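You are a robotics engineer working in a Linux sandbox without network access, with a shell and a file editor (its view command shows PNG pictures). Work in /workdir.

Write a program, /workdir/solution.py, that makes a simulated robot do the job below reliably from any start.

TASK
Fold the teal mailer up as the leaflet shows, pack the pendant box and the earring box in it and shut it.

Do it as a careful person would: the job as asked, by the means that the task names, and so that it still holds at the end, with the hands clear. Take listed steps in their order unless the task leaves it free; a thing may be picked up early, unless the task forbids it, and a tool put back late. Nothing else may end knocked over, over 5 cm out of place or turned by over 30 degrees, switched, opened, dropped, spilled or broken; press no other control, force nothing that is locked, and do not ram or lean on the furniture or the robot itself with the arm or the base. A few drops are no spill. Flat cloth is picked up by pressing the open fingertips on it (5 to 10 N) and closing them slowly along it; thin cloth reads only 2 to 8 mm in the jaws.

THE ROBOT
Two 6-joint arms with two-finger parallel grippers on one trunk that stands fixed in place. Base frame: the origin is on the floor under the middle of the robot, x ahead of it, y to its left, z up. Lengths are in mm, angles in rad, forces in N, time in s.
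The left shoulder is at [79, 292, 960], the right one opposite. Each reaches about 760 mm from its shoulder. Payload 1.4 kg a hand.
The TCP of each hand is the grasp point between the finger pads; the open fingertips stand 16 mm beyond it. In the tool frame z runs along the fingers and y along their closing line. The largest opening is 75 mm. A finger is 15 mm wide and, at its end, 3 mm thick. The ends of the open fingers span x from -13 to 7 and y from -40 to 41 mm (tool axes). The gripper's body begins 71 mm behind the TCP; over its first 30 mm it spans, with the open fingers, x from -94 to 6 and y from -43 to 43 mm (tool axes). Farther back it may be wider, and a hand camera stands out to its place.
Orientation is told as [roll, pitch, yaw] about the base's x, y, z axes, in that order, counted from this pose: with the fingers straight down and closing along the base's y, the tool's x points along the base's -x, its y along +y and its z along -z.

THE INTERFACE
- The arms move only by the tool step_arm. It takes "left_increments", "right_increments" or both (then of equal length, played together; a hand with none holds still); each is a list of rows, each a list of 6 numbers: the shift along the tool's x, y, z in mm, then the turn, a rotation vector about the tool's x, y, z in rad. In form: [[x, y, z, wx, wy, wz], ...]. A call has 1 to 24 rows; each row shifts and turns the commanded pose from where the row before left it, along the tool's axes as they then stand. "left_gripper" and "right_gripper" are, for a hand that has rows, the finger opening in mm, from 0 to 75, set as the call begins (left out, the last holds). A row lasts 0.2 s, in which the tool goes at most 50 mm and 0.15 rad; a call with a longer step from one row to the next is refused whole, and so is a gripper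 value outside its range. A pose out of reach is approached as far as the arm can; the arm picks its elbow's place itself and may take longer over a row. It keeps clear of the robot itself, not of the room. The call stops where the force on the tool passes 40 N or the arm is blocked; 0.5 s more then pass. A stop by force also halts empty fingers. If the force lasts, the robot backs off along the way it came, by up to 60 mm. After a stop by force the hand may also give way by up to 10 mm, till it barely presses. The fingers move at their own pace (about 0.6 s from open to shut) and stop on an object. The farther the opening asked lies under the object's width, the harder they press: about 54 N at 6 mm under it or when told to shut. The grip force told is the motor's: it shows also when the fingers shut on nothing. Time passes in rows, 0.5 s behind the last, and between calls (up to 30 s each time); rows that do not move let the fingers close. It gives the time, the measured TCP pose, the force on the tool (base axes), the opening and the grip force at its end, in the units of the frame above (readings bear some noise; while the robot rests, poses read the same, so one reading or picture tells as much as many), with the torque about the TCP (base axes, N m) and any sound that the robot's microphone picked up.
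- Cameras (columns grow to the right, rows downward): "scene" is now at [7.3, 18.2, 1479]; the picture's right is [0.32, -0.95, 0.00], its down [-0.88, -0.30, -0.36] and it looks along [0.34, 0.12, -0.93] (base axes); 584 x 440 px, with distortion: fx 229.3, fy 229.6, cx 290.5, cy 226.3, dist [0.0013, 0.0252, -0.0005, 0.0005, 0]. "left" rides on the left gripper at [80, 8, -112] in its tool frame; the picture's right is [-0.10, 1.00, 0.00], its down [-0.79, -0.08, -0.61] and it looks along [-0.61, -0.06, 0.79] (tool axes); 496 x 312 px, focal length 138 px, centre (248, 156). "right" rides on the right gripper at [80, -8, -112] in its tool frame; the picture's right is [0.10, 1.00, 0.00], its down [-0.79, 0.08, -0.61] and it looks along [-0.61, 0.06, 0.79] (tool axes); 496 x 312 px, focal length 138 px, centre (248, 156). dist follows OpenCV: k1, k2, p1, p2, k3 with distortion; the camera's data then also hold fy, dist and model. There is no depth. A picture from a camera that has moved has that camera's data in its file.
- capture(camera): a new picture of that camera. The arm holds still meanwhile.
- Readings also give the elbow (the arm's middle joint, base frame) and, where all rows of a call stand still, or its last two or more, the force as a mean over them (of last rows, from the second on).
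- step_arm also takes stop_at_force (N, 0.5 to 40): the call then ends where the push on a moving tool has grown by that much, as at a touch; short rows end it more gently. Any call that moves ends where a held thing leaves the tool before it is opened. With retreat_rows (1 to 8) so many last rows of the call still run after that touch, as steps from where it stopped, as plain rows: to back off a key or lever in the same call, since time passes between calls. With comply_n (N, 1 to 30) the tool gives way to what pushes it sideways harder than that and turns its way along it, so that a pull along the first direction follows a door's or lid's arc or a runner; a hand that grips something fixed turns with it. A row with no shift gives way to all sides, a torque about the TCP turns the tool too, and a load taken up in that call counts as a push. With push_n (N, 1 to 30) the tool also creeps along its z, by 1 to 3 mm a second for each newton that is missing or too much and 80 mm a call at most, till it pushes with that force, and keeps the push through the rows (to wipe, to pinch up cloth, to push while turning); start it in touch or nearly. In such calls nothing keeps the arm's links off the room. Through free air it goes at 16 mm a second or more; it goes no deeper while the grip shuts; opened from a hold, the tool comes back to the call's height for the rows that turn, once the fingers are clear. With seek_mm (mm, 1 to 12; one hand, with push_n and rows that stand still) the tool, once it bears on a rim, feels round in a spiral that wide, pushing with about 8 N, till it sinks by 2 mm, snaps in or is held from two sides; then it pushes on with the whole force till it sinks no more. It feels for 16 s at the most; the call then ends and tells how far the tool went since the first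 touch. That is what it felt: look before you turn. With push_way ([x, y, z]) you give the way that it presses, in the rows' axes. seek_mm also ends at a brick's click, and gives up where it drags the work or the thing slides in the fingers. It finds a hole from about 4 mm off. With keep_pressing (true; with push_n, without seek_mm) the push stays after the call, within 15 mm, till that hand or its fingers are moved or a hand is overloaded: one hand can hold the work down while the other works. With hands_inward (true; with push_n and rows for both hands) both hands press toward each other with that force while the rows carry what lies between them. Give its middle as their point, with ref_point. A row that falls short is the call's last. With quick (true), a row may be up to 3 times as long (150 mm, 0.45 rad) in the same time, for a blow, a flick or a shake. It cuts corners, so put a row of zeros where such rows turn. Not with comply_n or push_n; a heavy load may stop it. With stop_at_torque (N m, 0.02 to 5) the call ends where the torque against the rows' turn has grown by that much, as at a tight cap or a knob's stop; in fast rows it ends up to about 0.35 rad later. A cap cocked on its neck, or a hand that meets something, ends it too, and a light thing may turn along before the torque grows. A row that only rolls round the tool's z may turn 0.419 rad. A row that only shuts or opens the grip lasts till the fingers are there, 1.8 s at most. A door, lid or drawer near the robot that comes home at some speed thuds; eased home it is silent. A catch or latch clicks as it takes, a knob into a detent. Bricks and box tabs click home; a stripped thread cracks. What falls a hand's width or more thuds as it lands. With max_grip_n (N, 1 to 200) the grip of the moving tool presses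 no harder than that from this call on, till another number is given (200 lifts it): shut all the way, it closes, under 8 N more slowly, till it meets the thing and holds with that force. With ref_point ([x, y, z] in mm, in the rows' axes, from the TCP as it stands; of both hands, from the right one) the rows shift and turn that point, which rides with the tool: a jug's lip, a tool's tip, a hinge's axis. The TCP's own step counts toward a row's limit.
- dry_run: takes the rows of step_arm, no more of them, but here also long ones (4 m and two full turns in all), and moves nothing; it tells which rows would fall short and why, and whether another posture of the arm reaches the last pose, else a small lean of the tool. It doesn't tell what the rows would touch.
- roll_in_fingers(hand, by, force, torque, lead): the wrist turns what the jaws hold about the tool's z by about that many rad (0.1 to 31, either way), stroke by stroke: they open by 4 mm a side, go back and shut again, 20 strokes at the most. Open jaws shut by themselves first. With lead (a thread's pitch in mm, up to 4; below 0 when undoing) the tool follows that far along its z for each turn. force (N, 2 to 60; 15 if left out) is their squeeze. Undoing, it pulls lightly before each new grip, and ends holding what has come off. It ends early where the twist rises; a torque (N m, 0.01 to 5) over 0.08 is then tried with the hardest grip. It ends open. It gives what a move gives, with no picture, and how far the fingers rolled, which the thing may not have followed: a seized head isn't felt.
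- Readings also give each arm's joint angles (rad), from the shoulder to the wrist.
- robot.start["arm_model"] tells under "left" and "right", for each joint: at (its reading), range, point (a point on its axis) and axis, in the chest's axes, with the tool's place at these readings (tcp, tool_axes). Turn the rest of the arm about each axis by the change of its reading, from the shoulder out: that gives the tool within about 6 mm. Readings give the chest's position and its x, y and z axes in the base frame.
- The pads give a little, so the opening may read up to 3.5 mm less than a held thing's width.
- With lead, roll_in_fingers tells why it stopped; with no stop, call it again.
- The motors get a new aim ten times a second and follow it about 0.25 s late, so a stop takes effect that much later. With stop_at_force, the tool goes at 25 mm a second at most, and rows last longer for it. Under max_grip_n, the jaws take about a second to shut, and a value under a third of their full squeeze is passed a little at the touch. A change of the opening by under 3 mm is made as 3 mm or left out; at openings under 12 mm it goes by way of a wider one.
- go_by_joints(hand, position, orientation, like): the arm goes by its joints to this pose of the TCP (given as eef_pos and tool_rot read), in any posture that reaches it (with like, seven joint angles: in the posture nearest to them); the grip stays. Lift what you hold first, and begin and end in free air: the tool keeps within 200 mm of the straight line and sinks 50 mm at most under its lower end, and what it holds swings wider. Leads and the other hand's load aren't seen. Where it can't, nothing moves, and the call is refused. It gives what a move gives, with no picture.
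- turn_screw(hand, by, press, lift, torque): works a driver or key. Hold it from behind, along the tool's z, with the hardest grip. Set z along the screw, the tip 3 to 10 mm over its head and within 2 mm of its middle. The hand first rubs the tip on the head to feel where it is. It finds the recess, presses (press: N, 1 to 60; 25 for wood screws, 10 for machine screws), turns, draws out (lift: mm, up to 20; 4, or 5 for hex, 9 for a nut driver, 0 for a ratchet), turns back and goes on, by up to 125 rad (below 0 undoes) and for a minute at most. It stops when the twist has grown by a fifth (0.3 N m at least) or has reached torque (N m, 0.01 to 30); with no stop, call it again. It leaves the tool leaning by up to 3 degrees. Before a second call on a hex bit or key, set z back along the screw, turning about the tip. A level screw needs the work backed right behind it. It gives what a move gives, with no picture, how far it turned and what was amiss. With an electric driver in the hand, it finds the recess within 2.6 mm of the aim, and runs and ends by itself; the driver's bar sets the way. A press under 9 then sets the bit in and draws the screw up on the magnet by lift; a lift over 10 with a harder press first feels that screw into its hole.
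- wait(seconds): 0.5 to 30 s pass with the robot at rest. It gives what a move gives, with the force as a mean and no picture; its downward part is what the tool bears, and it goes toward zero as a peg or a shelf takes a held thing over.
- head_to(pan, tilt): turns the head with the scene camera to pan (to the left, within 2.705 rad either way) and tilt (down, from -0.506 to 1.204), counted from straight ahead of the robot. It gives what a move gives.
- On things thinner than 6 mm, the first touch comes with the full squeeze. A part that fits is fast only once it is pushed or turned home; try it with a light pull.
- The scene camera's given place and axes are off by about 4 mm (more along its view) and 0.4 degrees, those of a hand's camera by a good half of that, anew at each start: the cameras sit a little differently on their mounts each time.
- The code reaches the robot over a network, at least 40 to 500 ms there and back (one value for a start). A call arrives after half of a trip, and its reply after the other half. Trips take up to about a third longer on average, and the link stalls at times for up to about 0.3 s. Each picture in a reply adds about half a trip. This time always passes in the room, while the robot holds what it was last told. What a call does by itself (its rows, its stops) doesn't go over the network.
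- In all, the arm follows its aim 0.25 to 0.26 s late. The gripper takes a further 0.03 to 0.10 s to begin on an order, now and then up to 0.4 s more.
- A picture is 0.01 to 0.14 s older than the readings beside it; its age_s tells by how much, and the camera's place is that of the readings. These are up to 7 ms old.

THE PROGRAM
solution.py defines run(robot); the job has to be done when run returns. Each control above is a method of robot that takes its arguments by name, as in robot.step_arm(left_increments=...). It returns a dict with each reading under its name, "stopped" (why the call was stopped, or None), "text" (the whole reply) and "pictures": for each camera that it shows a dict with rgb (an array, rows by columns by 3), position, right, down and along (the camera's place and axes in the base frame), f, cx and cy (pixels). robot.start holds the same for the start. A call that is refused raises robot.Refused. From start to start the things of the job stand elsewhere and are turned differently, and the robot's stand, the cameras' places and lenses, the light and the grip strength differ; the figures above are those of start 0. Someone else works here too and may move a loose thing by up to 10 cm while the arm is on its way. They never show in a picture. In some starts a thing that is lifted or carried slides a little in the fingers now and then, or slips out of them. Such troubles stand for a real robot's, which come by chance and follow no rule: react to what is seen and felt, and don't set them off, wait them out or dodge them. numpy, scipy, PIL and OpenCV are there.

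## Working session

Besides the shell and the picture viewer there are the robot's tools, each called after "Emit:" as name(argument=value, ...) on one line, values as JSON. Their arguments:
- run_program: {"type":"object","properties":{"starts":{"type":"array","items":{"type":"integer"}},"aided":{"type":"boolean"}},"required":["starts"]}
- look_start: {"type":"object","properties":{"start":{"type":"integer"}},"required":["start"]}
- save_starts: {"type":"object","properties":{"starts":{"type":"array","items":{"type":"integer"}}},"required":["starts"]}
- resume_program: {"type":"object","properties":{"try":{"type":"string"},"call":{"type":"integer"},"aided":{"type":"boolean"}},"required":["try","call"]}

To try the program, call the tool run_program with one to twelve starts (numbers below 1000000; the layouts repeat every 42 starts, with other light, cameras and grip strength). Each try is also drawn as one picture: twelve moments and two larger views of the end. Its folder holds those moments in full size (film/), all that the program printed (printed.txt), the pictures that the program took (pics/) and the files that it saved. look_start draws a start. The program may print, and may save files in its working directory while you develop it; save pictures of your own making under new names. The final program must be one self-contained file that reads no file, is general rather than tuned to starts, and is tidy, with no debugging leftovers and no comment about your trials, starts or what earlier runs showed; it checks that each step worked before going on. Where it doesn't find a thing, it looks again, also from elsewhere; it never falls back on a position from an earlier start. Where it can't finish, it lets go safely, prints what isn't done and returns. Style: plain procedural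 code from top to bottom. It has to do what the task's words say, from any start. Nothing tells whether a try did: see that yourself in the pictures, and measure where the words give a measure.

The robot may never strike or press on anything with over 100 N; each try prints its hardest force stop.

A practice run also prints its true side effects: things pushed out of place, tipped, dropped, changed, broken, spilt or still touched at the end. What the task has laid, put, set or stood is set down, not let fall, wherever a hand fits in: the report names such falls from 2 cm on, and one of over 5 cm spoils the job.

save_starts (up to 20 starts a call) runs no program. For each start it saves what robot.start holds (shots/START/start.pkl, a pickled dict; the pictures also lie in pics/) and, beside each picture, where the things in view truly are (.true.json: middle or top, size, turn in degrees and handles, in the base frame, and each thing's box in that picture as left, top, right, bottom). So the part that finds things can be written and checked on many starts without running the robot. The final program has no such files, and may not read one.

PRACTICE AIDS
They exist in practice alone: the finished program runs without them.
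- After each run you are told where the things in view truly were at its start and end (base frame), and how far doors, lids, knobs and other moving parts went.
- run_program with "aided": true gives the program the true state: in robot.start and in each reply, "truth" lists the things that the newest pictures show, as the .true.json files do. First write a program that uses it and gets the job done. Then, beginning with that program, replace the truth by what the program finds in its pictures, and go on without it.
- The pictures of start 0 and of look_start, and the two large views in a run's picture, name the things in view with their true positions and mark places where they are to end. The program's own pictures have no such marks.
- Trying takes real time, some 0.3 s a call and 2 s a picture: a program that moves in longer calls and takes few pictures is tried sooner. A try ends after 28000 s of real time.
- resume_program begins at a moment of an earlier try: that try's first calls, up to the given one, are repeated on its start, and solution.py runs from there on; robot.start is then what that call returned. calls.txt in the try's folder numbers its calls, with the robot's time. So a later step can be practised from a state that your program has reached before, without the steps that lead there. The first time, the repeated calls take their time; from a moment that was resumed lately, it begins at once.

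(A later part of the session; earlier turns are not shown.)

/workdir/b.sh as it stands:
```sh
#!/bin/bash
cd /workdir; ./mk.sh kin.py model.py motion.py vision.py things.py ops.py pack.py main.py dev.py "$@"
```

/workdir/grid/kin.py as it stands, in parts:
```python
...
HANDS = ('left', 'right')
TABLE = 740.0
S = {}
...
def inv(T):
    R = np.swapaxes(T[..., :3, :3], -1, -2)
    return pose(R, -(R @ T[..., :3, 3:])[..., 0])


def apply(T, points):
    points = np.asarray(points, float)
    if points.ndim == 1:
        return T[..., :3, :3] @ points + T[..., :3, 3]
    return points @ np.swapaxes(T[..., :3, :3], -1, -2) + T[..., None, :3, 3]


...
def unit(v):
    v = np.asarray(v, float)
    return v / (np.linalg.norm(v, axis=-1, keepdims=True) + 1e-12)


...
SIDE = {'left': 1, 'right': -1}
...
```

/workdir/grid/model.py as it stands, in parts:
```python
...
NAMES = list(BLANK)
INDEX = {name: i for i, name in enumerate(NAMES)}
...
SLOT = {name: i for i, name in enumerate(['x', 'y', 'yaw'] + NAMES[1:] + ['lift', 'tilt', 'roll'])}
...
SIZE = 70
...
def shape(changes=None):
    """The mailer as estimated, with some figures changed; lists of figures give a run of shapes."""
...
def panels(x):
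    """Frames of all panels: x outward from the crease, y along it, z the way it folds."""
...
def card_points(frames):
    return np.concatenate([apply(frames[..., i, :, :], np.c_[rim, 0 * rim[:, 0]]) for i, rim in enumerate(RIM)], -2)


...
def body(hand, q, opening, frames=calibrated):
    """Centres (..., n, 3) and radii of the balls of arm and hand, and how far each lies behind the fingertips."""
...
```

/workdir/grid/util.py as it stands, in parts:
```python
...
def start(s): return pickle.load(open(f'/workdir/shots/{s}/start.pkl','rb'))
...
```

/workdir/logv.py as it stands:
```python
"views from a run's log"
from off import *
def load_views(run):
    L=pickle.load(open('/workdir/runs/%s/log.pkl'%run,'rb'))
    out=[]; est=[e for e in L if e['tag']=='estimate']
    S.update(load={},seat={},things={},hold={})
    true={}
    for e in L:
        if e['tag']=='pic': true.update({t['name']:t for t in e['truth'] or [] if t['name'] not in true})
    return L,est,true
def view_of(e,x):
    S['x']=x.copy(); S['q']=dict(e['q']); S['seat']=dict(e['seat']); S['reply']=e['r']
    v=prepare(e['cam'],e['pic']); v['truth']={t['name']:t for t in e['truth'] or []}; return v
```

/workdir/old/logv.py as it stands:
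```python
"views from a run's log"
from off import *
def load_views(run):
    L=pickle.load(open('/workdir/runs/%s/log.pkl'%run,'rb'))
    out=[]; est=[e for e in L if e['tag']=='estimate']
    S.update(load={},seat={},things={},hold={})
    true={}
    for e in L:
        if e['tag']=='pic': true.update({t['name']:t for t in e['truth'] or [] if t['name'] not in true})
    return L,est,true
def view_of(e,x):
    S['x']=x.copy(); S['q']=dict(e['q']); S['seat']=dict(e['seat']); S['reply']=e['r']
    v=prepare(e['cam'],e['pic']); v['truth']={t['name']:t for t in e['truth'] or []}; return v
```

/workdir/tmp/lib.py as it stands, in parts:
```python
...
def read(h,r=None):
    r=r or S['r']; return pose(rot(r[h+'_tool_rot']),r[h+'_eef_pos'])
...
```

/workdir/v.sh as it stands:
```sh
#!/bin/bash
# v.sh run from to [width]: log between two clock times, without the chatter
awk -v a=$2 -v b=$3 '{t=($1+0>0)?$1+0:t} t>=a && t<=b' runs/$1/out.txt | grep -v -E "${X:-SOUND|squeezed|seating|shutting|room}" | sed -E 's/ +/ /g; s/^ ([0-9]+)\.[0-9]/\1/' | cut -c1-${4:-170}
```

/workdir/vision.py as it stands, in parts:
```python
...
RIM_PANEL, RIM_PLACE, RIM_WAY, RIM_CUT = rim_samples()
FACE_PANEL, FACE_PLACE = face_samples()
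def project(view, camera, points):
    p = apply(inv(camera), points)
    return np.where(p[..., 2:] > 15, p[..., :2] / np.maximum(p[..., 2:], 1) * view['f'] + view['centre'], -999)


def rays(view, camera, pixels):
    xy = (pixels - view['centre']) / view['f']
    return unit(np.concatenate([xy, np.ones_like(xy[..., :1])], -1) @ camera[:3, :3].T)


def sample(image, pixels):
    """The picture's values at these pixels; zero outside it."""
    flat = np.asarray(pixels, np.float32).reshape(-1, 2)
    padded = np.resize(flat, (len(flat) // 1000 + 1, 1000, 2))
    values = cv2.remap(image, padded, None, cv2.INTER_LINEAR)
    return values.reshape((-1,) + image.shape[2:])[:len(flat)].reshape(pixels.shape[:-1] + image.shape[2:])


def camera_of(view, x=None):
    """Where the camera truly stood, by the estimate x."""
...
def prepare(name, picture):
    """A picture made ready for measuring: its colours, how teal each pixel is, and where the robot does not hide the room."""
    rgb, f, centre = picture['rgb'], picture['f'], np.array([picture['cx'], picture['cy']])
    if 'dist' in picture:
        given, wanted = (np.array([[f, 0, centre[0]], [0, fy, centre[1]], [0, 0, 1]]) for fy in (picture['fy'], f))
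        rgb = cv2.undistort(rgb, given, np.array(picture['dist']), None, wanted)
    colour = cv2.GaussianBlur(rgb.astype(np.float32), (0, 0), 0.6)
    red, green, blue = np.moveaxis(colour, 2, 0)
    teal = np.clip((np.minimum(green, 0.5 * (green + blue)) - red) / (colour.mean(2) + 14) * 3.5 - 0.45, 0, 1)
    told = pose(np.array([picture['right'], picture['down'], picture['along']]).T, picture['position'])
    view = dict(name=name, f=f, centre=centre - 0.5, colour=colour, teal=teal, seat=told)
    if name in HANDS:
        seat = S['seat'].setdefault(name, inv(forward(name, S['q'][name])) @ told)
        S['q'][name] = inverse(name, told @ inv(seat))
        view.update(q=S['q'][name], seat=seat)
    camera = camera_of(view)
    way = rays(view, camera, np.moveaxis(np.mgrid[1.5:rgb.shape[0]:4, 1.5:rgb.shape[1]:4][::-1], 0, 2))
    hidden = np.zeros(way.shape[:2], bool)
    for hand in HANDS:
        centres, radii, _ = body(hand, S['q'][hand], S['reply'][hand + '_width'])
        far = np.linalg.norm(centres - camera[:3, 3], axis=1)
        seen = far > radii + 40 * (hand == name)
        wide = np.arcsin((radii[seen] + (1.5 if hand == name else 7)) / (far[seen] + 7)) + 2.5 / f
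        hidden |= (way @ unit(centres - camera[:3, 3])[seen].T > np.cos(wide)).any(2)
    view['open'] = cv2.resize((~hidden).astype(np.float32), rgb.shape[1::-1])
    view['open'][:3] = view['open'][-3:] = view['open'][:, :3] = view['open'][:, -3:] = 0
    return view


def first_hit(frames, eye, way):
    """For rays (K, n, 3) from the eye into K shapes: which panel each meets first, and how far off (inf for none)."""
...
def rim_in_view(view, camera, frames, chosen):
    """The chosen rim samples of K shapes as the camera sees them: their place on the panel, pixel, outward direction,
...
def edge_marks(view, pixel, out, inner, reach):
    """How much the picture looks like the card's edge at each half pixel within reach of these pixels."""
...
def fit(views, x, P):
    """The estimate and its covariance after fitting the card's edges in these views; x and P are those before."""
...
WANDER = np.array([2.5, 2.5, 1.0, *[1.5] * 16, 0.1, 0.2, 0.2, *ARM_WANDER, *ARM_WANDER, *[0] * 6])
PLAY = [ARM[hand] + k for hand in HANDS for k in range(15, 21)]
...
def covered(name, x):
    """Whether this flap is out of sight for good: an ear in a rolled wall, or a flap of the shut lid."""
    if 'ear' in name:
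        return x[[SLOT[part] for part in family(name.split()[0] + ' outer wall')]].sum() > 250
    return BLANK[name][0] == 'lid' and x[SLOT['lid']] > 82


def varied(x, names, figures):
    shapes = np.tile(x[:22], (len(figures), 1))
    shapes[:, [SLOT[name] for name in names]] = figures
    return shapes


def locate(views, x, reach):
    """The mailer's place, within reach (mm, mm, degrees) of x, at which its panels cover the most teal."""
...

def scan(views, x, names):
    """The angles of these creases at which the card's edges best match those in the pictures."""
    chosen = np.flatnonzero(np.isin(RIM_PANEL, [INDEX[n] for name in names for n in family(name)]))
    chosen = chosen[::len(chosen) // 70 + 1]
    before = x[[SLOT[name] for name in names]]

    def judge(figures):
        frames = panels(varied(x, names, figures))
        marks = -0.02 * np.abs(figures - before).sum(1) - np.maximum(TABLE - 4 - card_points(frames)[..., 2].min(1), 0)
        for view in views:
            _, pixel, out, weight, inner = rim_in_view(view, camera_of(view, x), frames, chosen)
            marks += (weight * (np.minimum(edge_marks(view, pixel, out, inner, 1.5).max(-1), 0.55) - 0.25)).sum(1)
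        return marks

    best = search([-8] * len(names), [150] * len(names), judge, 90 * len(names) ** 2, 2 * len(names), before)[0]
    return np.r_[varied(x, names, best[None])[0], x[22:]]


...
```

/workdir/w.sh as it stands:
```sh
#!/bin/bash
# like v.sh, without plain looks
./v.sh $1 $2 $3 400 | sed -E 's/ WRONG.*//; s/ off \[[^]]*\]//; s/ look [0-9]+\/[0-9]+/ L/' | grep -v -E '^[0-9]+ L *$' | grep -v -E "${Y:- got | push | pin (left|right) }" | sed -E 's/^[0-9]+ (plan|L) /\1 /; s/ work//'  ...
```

```bash
cd /workdir && cp vision.py old/vision_079.py && cp ops.py old/ops_079.py && python3 - <<'E'
s=open('vision.py').read()
s=s.replace('''    way = rays(view, camera, np.moveaxis(np.mgrid[1.5:rgb.shape[0]:4, 1.5:rgb.shape[1]:4][::-1], 0, 2))
    hidden = np.zeros(way.shape[:2], bool)
    for hand in HANDS:
        centres, radii, _ = body(hand, S['q'][hand], S['reply'][hand + '_width'])
''','''    view['grid'] = np.moveaxis(np.mgrid[1.5:rgb.shape[0]:4, 1.5:rgb.shape[1]:4][::-1], 0, 2)
    way = rays(view, camera, view['grid'])
    hidden = np.zeros(way.shape[:2], bool)
    for height in (823, 907):
        far = (height - camera[2, 3]) / (way[..., 2] + 1e-9)
        hidden |= (far > 0) & (camera[0, 3] + far * way[..., 0] < 180)
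    for hand in HANDS:
        centres, radii, _ = body(hand, S['q'][hand], S['reply'][hand + '_width'])
        upper = np.linspace([80, 300 * SIDE[hand], 940], centres[0], 7)
        centres, radii = np.vstack([centres, upper]), np.r_[radii, np.full(len(upper), 38)]
''')
a=s.index('def scan(views')
s=s[:a]+'''def evidence(view, frames, without=()):
    """For each point of the view's grid: the mark for card there, and whether these panels, but for some, lie there.
    Teal that may be a picture in the leaflet counts for nothing."""
    camera, pixels = camera_of(view), view['grid'].reshape(-1, 2)
    way = rays(view, camera, pixels)
    marks = (sample(view['teal'], pixels) - 0.55) * sample(view['open'], pixels)
    if 'leaflet' in S['things']:
        frame, half = S['things']['leaflet']
        eye, along = apply(inv(frame), camera[:3, 3]) - [0, 0, half[2]], way @ frame[:3, :3]
        printed = (np.abs(eye - along * eye[2] / (along[:, 2:] + 1e-9))[:, :2] < half[:2]).all(1) & (along[:, 2] < 0)
        marks[printed] = np.minimum(marks[printed], 0)
    return marks, way


def merit(views, result):
    """How well a fit accounts for the edges and for the teal in these views."""
    x, _, seen, matched = result
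    total = (matched - 0.4 * seen).sum()
    for view in views:
        camera, pixels = camera_of(view, x), view['grid'].reshape(-1, 2)
        far = first_hit(panels(x)[None], camera[:3, 3], rays(view, camera, pixels)[None])[1][0]
        scale = view['f'] / far[np.isfinite(far)]
        total += 0.15 * (sample(view['cover'], pixels[np.isfinite(far)]) * np.minimum(1.2 * scale, 1) / scale ** 2).sum()
    return total


def card_marks(view):
    """For each pixel: how much it speaks for card there, or against it. Teal that may be a picture in the leaflet counts for nothing."""
    marks = (view['teal'] - 0.55) * view['open']
    if 'leaflet' in S['things']:
        (frame, half), camera = S['things']['leaflet'], camera_of(view)
        eye, way = apply(inv(frame), camera[:3, 3]) - [0, 0, half[2]], rays(view, camera, view['grid']) @ frame[:3, :3]
        printed = (np.abs(eye - way * eye[2] / (way[..., 2:] + 1e-9))[..., :2] < half[:2]).all(2) & (way[..., 2] < 0)
        marks = np.minimum(marks, 1 - cv2.resize(printed.astype(np.float32), marks.shape[::-1]))
    return marks


def limits(name):
    return (-70, 160) if 'ear' in name or 'wing' in name else (-45, 125) if name in ('lid', 'tuck flap') else (-4, 125)


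def scan(views, x, names, steady=0.02):
    """The angles of these creases at which the card best matches the pictures, and how much that gains."""
    moving = [INDEX[n] for n in set(sum(map(family, names), []))]
    chosen, faces = np.flatnonzero(np.isin(RIM_PANEL, moving)), np.isin(FACE_PANEL, moving)
    thinned = len(chosen) // 70 + 1
    before = x[[SLOT[name] for name in names]]
    grid = np.meshgrid(*[np.arange(*limits(name), 4 + 3 * (len(names) - 1)) for name in names])
    figures = np.vstack([before, np.reshape(grid, (len(names), -1)).T])
    frames = panels(varied(x, names, figures))
    marks = -steady * np.abs(figures - before).sum(1) - np.maximum(TABLE - 4 - card_points(frames)[..., 2].min(1), 0)
    F = frames[:, FACE_PANEL[faces]]
    points = (F[..., :3, :3] @ FACE_PLACE[faces, :, None])[..., 0] + F[..., :3, 3]
    rest = frames[:1].copy()
    rest[:, moving, :3, 3] = 1e6
    for view in views:
        camera = camera_of(view, x)
        _, pixel, out, weight, inner = rim_in_view(view, camera, frames, chosen[::thinned])
        marks += thinned * (weight * (np.minimum(edge_marks(view, pixel, out, inner, 1.5).max(-1), 0.55) - 0.25)).sum(1)
        way, teal = points - camera[:3, 3], sample(view['cover'], project(view, camera, points))
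        before_card = np.isfinite(first_hit(rest, camera[:3, 3], unit(way).reshape(1, -1, 3))[1]).reshape(teal.shape)
        size = np.abs((unit(way) * F[..., :3, 2]).sum(-1)) * np.minimum(1.2 * view['f'] / np.linalg.norm(way, axis=-1), 1)
        marks += (size * np.minimum(teal, ~before_card)).sum(1)
    return np.r_[varied(x, names, figures[marks.argmax(), None])[0], x[22:]], marks.max() - marks[0]


def estimate(views, loose=(), otherwise=None):
    """Bring the estimate up to date. The loose creases have been worked on and may stand anywhere;
    otherwise tells where creases would stand if the last step has failed."""
    def widened(names, by):
        return P + np.diag(np.isin(np.arange(SIZE), [SLOT[name] for name in names]) * by ** 2)

    def better(start, P, by=0):
        result = fit(views, np.r_[start[:22], x[22:]], P)
        return result if merit(views, result) > merit(views, best) + by else best

    for view in views:
        view['cover'] = card_marks(view)
    x, P = S['x'].copy(), S['P'].copy()
    x[PLAY] = P[PLAY] = P[:, PLAY] = 0
    P += np.diag(WANDER ** 2)
    P = widened([*loose, *(otherwise or ())], 8)
    best = fit(views, x, P)
    for reach in ([50, 50, 20], [130, 130, 50]):
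        if best[3].sum() < (0.6 if reach[0] < 100 else 0.45) * best[2].sum() + 5:
            P = widened(['x', 'y', 'yaw', 'tilt'], 5)
            best = better(x, P)
            best = better(locate(views, x, np.array(reach)), P)
    if otherwise:
        failed = np.r_[varied(best[0], list(otherwise), [list(otherwise.values())])[0], x[22:]]
        best = better(scan(views, failed, [name for name in otherwise if 'top' not in name])[0], P)
    for name in NAMES[1:]:
        if 'top' not in name and not covered(name, best[0]):
            names = [name, name.replace('outer', 'inner')][:1 + ('outer' in name and name in loose)]
            found, gain = scan(views, best[0], names)
            doubt = 0 if name in loose else 3
            if np.abs(found - best[0]).max() > 6 and gain > 0.5 + doubt / 2:
                wide = widened(names, 8)
                result = better(found, wide, doubt)
                best, P = result, P if result is best else wide
    S['x'], S['P'], S['seen'], S['matched'] = best
    S['x'][[SLOT[name] for name in NAMES[1:] if covered(name, S['x'])]] = 90
'''
a=s.index('def evidence(view'); b=s.index('def merit(views')
s=s[:a]+s[b:]
open('vision.py','w').write(s)
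E
export OMP_NUM_THREADS=1 OPENBLAS_NUM_THREADS=1; (python3 rp.py 079_start0 079_start29 > tmp/r1.txt 2>&1 &  python3 rp.py 079_start1 079_start2 > tmp/r2.txt 2>&1; wait); cat tmp/r1.txt tmp/r2.txt
```

```text
079_start0 n56 >5:0.0% >11:0.0% >25:0.0% 4s: 
079_start29 n911 >5:9.2% >11:1.3% >25:0.5% 82s: 402 lbe -3(-32), 410 lbe ok, 590 tf -45(0), 616 rbe 12(-31), 639 rbe ok, 661 rbe 23(-31), 668 llw -16(-4), 697 tf -25(0), 697 rbe ok, 881 tf ok, 881 llw ok, 1093 liw 60(72), 1103 lfe 72(85), 1103 liw ok, 1140 liw 60(73), 1149 liw ok
079_start1 n273 >5:0.0% >11:0.0% >25:0.0% 16s: 
079_start2 n835 >5:3.2% >11:0.5% >25:0.1% 79s: 488 lfe 130(-36), 513 lfe ok, 1217 liw 105(93), 1333 l 68(55), 1333 low 73(90)
```

```bash
cd /workdir && export OMP_NUM_THREADS=1 OPENBLAS_NUM_THREADS=1; (python3 rp.py 079_start5 079_start39 079_start20 079_start3 > tmp/r1.txt 2>&1 &  python3 rp.py 079_start27 079_start34 079_start41 > tmp/r2.txt 2>&1; wait); cat tmp/r1.txt tmp/r2.txt
```

```text
079_start5 n981 >5:3.9% >11:2.4% >25:0.3% 88s: 473 llw 41(12), 489 llw ok, 653 rfe -29(-16), 668 rfe ok, 792 liw 4(17), 807 liw ok, 869 low 25(-0), 869 liw 10(64), 908 lbe 48(63), 908 liw ok, 919 low ok, 1244 low 63(49), 1255 low ok
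079_start39 n545 >5:2.8% >11:0.7% >25:0.4% 45s: 526 tf 25(0)
079_start20 n1129 >5:2.7% >11:1.8% >25:1.4% 99s: 531 llw 17(43), 561 llw ok, 692 tf 28(-1), 715 tf ok, 797 lbe -20(-6), 819 lbe ok, 1524 tf 41(-0), 1683 tf ok, 1756 tf 15(1), 1803 tf 35(1), 1950 tf ok, 2080 l 36(60), 2080 tf 90(-39), 2134 l ok, 2134 tf ok
079_start3 n1109 >5:5.7% >11:1.7% >25:0.4% 93s: 425 lbe -1(-18), 434 lbe ok, 451 llw -21(-5), 481 llw ok, 808 liw 42(12), 849 liw ok, 967 row 124(-0), 980 row ok, 1019 l 11(-1), 1019 rlw -47(0), 1080 l ok, 1080 rlw -21(0), 1321 rlw ok
079_start27 n992 >5:2.4% >11:1.9% >25:0.6% 86s: 425 rfe -1(-24), 484 rfe ok, 546 lbe 1(-17), 555 tf 22(0), 555 lbe ok, 739 riw 17(4), 757 lfe 9(-18), 772 lfe ok, 772 riw ok, 983 low 28(47), 997 liw 31(15), 1024 tf ok, 1024 low ok, 1024 liw ok, 1034 tf 43(0), 1215 tf ok, 1288 liw 53(75), 1299 liw ok, 1342 liw 60(74), 1352 liw ok, 1490 liw 55(72), 1500 liw ok, 1544 liw 61(75), 1559 liw ok
079_start34 n950 >5:6.9% >11:2.1% >25:0.8% 83s: 427 riw 15(4), 467 riw ok, 505 lbe -0(-20), 515 lbe ok, 1495 liw 111(94), 1729 riw 76(100)
079_start41 n1185 >5:5.9% >11:0.8% >25:0.3% 116s: 529 llw -23(-4), 554 llw 74(-4), 586 llw ok, 1165 riw 124(99), 1305 tf 19(30), 1317 tf ok, 1337 tf 64(30), 1337 row 104(90), 1340 tf ok, 1340 row ok
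```

```bash
cd /workdir && for r in 079_start{11,20,27,3,34,39,41,5}; do echo "$r: $(grep -E ' lever (left|right) ' runs/$r/out.txt | sed -E 's/ +/ /g; s/ [0-9.]+ lever (.)[a-z]* /\1 /; s/\[ /[/g; s/\] \[[^]]*\]$//; s/([0-9])\.[0-9]?/\1/g' | tr '\n' ';' | cut -c1-700)"; done
```

```text
079_start11:  170 plan lever right inner wall 13;r riw 50 [-4 0 -0] [73 15 65 5 63 0 ; 200 plan lever left inner wall 13;l liw 50 [3 1 -0] [72 15 64 5 63 0 ; 227 plan lever left lid wing 8;l llw 49 [2 1 -0] [51 4 50 0 50 0 ; 256 plan lever left lid wing 7;l llw 47 [6 -0 0] [51 0 51 0 51 0 ; 285 plan lever left lid wing 8;l llw 47 [5 -0 0] [50 1 49 0 51 0 ; 313 plan lever left lid wing 8;l llw 48 [5 -0 1 ] [51 0 50 0 50 0; 342 plan lever left lid wing 7;l llw 48 [5 -0 0] [51 0 51 0 51 0; 369 plan lever left lid wing 8;l llw 47 [4 0 0] [50 0 50 0 50 0 ; 397 plan lever left lid wing 8;l llw 46 [6 0 0] [53 0 52 0 52 0; 425 plan lever left lid wing 8;l llw 48 [5 -0 -0] [51 0 50 0 50 0;
079_start20:  126 plan lever right inner wall 13;r riw 50 [-0 2 -1 ] [73 15 66 8 63 0; 150 plan lever left inner wall 12;l liw 49 [5 -0 -0] [71 14 65 7 64 0 ; 182 plan lever left lid wing 8;l llw 45 [1 1 -0 ] [59 10 58 5 57 0 ; 210 plan lever left lid wing 5;l llw 52 [3 2 1] [58 7 57 0 56 0;l fw 50 [-1 -5 -1] [66 7 65 1 64 0;l fw 59 [-1 4 1] [68 15 65 0 65 0 ;l fw 56 [1 2 0] [67 9 64 0 64 0 ;l fw 59 [1 3 0] [67 8 66 1 64 0 ;1076 plan lever left inner wall -9;1105 lever left liw 40 [4 0 0] [66 11 65 5 64 1;
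079_start27:  113 plan lever right inner wall 12;r riw 48 [-0 -0 -0] [73 16 66 7 63 0 ; 141 plan lever left inner wall 12;l liw 48 [-5 -1 -0] [68 15 66 11 62 0; 170 plan lever left lid wing 8;l llw 44 [3 1 1] [51 3 50 0 50 0 ; 196 plan lever left lid wing 6;l llw 42 [4 3 2] [50 0 49 0 49 0; 221 plan lever left lid wing 6;l llw 40 [4 2 -1] [51 3 50 0 50 0 ; 245 plan lever left lid wing 6;l llw 39 [4 4 -0] [52 3 51 0 51 0; 268 plan lever left lid wing 6;l llw 42 [3 2 -2] [51 2 50 0 50 0; 290 plan lever left lid wing 5; 324 plan lever left lid wing 6;l llw 41 [2 2 -0] [65 15 58 7 57 0 ;l fw 49 [1 -4 -2] [66 21 64 11 62 0;
079_start3:  106 plan lever right inner wall 12;r riw 50 [2 0 -0] [69 19 66 8 63 0 ; 131 plan lever left inner wall 10;l liw 48 [0 -1 -0] [71 19 66 9 63 0 ; 161 plan lever left lid wing 11;l llw 50 [2 1 -1] [63 17 58 3 56 0; 184 plan lever left lid wing 10;l llw 59 [3 0 1] [59 7 58 0 56 0 ;l fw 50 [-0 -2 -0] [68 13 67 8 65 0 ; 291 plan lever left lid wing 10;l llw 58 [3 0 2] [59 8 58 1 57 0 ; 880 plan lever right inner wall -8; 914 plan lever right inner wall -19; 933 plan lever right inner wall -18;
079_start34:  105 plan lever right inner wall 11;r riw 50 [-2 0 -1 ] [72 16 64 3 63 0; 130 plan lever right inner wall 10;r riw 59 [-3 -0 -1] [66 8 64 3 63 0; 156 plan lever left inner wall 12;l liw 49 [-1 -1 -0] [70 16 66 8 63 0 ; 187 plan lever left lid wing 8;l llw 47 [2 -1 -2 ] [66 15 59 8 57 0 ;l fw 50 [-0 -4 -0] [65 12 64 8 61 0 ;
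079_start39:  112 plan lever right inner wall 12;r riw 50 [2 -1 0] [68 17 66 9 63 0; 140 plan lever left inner wall 12;l liw 50 [-2 -1 -1] [70 16 66 8 62 0; 168 plan lever left lid wing 9;l llw 47 [1 -0 1] [61 12 59 6 57 0 ;l fw 50 [-0 -3 -0] [68 14 67 7 65 0 ;
079_start41:  91 plan lever right inner wall 12;r riw 50 [2 -0 -0] [69 16 65 5 63 0 ; 114 plan lever left inner wall 12;l liw 50 [4 1 0] [72 13 65 6 63 0 ; 136 plan lever left lid wing 4;l llw 38 [0 2 -1] [58 8 58 5 57 0; 156 plan lever left lid wing -55; 167 plan lever left lid wing -230; 178 plan lever left lid wing -230; 187 plan lever left lid wing -232; 203 plan lever left lid wing -231; 213 plan lever left lid wing -230; 227 plan lever left lid wing -229;l fw 49 [-3 -2 -0 ] [69 18 67 8 64 0; 328 plan lever left lid wing -30; 362 plan lever left lid wing -230; 372 plan lever left lid wing -29; 390 plan lever left lid wing -48; 404 plan lever left lid wing -5;l llw 42 [5 0 2] [52 5 52 4 51 1; 740 pla
079_start5:  85 plan lever right inner wall 12;r riw 50 [1 0 -0] [66 13 65 8 64 0; 104 plan lever left inner wall 13;l liw 49 [4 1 -0] [67 14 66 8 63 0 ; 131 plan lever left lid wing 10;l llw 50 [-0 -1 -2 ] [59 10 58 4 57 0 ;l fw 50 [0 3 -0] [68 13 67 7 64 0 ;l fw 59 [1 4 0] [69 15 67 6 65 0;
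```

```bash
cd /workdir && ./v.sh 079_start41 130 170 170 | grep -v '== '; echo; export Y=' got | push |spot|fork|bite|clamp'; X='squeezed|seating|room|shutting|SOUND' ./w.sh 079_start39 215 560 130 | cut -c1-520
```

```text
134 lever left liw 50 [4.3 1.1 0.2] [72.8 13.9 65.3 6.2 63.9 0. ] [ 2.5 4.6 -2. ]
136 look 122/145 liw 12 at 426,67,742,-69 t0 off [-6. -3.5 -0.1] WRONG liw 17(12)
136 plan lever left lid wing 4.1
143 look 116/120 off [-4.3 -6.1 0.2] 
153 lever left llw 38 [ 0.2 2.6 -1.4] [58.8 8.7 58.1 5.2 57.1 0.1] [-1.4 -2.1 -5.6]
156 look 139/145 llw 11 
156 plan lever left lid wing -55.7
While trying to fold the left lid wing: no hand can get at the left lid wing.
167 look 274/288 WRONG riw 7(13)
167 plan lever left lid wing -230.5
While trying to fold the left lid wing: no hand can get at the left lid wing.

218 lever left fw 50 [-0.9 -3.3 -0.9] [68.8 14.1 67.7 7.1 65.3 0. ] [ 1.1 2.7 -1.4] | L fw 14 at 398,47,742,-68 t0  | 
221 == 113 fold the front wall | plan right front wall 9 pin 8 | 248 pin left (-60 28 3|y102 l33>102) [-3.0, 0.2, 18.6] | 270 stopped: stopped in row 10 (right hand): the force on the tool passed its limit at 53 N (the readings are from after the stop) | While trying to fold the front wall: a hand met something. | L fw 16 at 426,56,742,-54 t0  | 
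283 == 141 fold the front wall | 283 slide [390. 56.2 -66.5] [406.1 58.6 -60.4] 6.6 14.5 14.7 | 297 pin right (128 -9 2|y-173 l1>171) [0.6, 0.0, 8.3] | 305 pin left (-95 35 2|y86 l1>-79) [-1.0, -0.4, 8.7] | L at 411,54,741,-58 t0  | L at 390,50,741,-64 t0  | 
317 == 165 fold the front wall | plan right front wall 10 pin 8 | 331 pin left (-61 27 2|y110 l34>109) [-2.4, 1.1, 19.0] |  peek fw 150 lfe -38 rfe -34 at 393,51,741,-62 t0 | L fw 88 lfe -19 rfe -17 | 
370 == 190 fold the back wall | plan left lid 12 pin 4 | 398 pin right (51 9 1|y91 l39>-89) [-0.4, 0.3, 17.3] |  peek bw 92 l 7 llw 17 at 395,51,741,-63 t0 | L bw 45 l 1  | 
424 == 213 fold the back wall | plan left lid 7 pin 7 | 447 pin right (147 -18 2|y-0 l25>1) [2.9, -0.1, 19.9] | 453 stopped: stopped in row 6 (left hand): the arm was blocked; the commanded pose is now the measured one [] [2.3, 1.7, -1.7] [1. | While trying to fold the back wall: a hand met something. | L at 397,51,741,-65 t0 | 
470 == 235 fold the back wall | plan left lid 4 pin 5 | L bw 43 | 487 pin right (143 -17 2|y-5 l27>-4) [1.8, -0.2, 20.9] |  peek bw 149 l 5 lbe -30 llw 12 rbe -30 at 390,50,741,-62 t0 | L bw 89 l 2 lbe -19 rbe -19 | 
526 == 259 flatten the lid wing | plan left left lid wing 14, same pin | L fw 72 |  peek bw 86 llw -33 | L bw 89 llw -11 | 
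553 == 274 slide the tray within reach | 553 slide [420. 45. -78.] [402.1 50.8 -70.1] 23.9 14.2 14.5 | 
```

```bash
cd /workdir && X='squeezed|seating|room|shutting|SOUND' ./w.sh 079_start39 553 680 130 | cut -c1-520; ./v.sh 079_start39 254 272 200 | grep -v look; grep -n -B1 -A12 'the arm was blocked' runs/079_start39/texts.txt | grep 'left_\(eef\|joint\|elbow\|tool\)'; echo; ./v.sh 079_start27 55 100 150 | grep -v '== \|room'
```

```text
L bw 89 llw -11 | 
553 == 274 slide the tray within reach | 553 slide [420. 45. -78.] [402.1 50.8 -70.1] 23.9 14.2 14.5 | L lfe -17 at 399,43,742,-65 t0 | L bw 76 at 414,34,742,-72 t0 | L bw 72 at 425,37,741,-77 t0 | 
595 == 304 slide the tray within reach | 
595 == 304 fold the left back ear | plan left left back ear 10 pin 5 | L at 425,39,742,-78 t0 | L bw 29 lbe -3 rbe -3 rwt -2 riw 10 at 427,39,741,-78 t0 |  peek bw 45 l -0 lbe -6 rbe -6 | 
643 == 328 fold the left back ear | plan left left back ear 14, same pin | L riw 9 | 
670 == 343 fold the left back ear | plan left left back ear -2, same pin | plan left left back ear -4 pin 7 | plan left left back ear -7, same pin | plan left left back ear 1 pin 8 | 
258 push right (45 -112 8|y174 l42>-35) (45 -65 50|y170 l42>-55) (45 -6 24|y141 l45>-45)
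270 stopped: stopped in row 10 (right hand): the force on the tool passed its limit at 53 N (the readings are from after the stop); the commanded pose is now the measured one [] [0.0, 1.5, 4.9] [-0.7,
While trying to fold the front wall: a hand met something.
3269-left_eef_pos: [485.9, 224.1, 818.5]
3270-left_tool_rot: [-1.349, -0.089, 0.113]
3275-left_joint angles: [-0.199, 1.169, 0.0, 1.196, 1.056, 0.23, -0.379]
3276-left_elbow: [317.9, 352.0, 1062.9]

63 slide [399.6 59. -67. ] [438.3 110.3 -31.7] -9.3 3.8 14.2
85 pin right (54 -34 3|y80 l40>-99) [2.1, 1.9, 11.6]
93 pin left (-53 151 3|y60 l11>-120) [1.3, -0.5, 13.2]
95 look 215/229 at 473,105,742,-17 t0 
100 look 198/219 at 456,58,741,-27 t0 
```

```bash
cd /workdir && ./v.sh 079_start39 570 645 170 | grep -v '== \|plan'; python3 - <<'E'
import glob
for f in sorted(glob.glob('/workdir/runs/079_start39/film/*')): print(f[-12:],end=' ')
E
grep -n '^## 3\(0[5-9]\|1[0-9]\) ' runs/079_start39/texts.txt | cut -c1-110; ls runs/079_start39/pics | grep '^31' | tr '\n' ' '
```

```text
573 look 89/111 WRONG lfe 45(-19)
578 pin left (-128 -24 2|y-31 l6>143) [0.2, 0.4, 7.1]
580 look 170/196 lfe -17 at 399,43,742,-65 t0 WRONG lfe 45(-17)
584 look 123/173 bw 76 at 414,34,742,-72 t0 WRONG bw 88(76) lfe 46(-17)
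588 look 139/189 bw 72 at 425,37,741,-77 t0 WRONG bw 88(72) lfe -12(-17)
603 look 92/125 at 425,39,742,-78 t0 WRONG bw 88(72) rfe 2(-16) rbe 21(-19) rlw 85(-0)
611 pin right (59 -4 2|y-9 l37>-8) [1.7, 1.8, 17.9]
623 look 75/94 bw 29 lbe -3 rbe -3 rwt -2 riw 10 at 427,39,741,-78 t0 WRONG bw 88(29) lbe 5(-3) llw 6(-12) rfe 2(-16) rbe 21(-3) riw 17(10)
623 push left (-126 56 21|y93 l50>159) (-102 18 22|y129 l33>-161) (-59 34 21|y133 l49>-119)
636 got (-126 55 19|y93 l51>159)(-100 14 21|y129 l33>-163)(-60 36 22|y133 l49>-118) [0.4, 0.4, 1.5]
 peek bw 45 l -0 lbe -6 rbe -6
643 look 181/260 WRONG bw 88(46) lbe 67(-6) llw 8(-12) rfe -5(-16) rbe 21(-6) riw 17(9)
lm/00_0s.png m/01_64s.png /02_137s.png /03_242s.png /04_346s.png /05_408s.png /06_536s.png /07_590s.png /08_672s.png /09_730s.png /10_770s.png /11_800s.png 4406:## 305 step_arm {'right_gripper': 44.0, 'right_increments': 8} 
4428:## 306 capture {'camera': 'right'} 
4430:## 307 capture {'camera': 'scene'} 
4432:## 308 step_arm {'right_increments': 2} 
4454:## 309 step_arm {'right_increments': 1} 
4476:## 310 step_arm {'right_increments': 5} 
4498:## 311 step_arm {'right_increments': 3} 
4520:## 312 step_arm {'left_gripper': 0.0, 'left_increments': 24} 
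4542:## 313 step_arm {'left_gripper': 0.0, 'left_increments': 8} 
4564:## 314 capture {'camera': 'left'} 
4566:## 315 capture {'camera': 'scene'} 
4568:## 316 step_arm {'left_increments': 1} 
4590:## 317 step_arm {'left_increments': 1} 
4612:## 318 step_arm {'left_increments': 1} 
4634:## 319 step_arm {'left_increments': 3} 
314_left.json 314_left.png 315_right.json 315_right.png 316_scene.json 316_scene.png 318_left.json 318_left.png 319_right.json 319_right.png 
```

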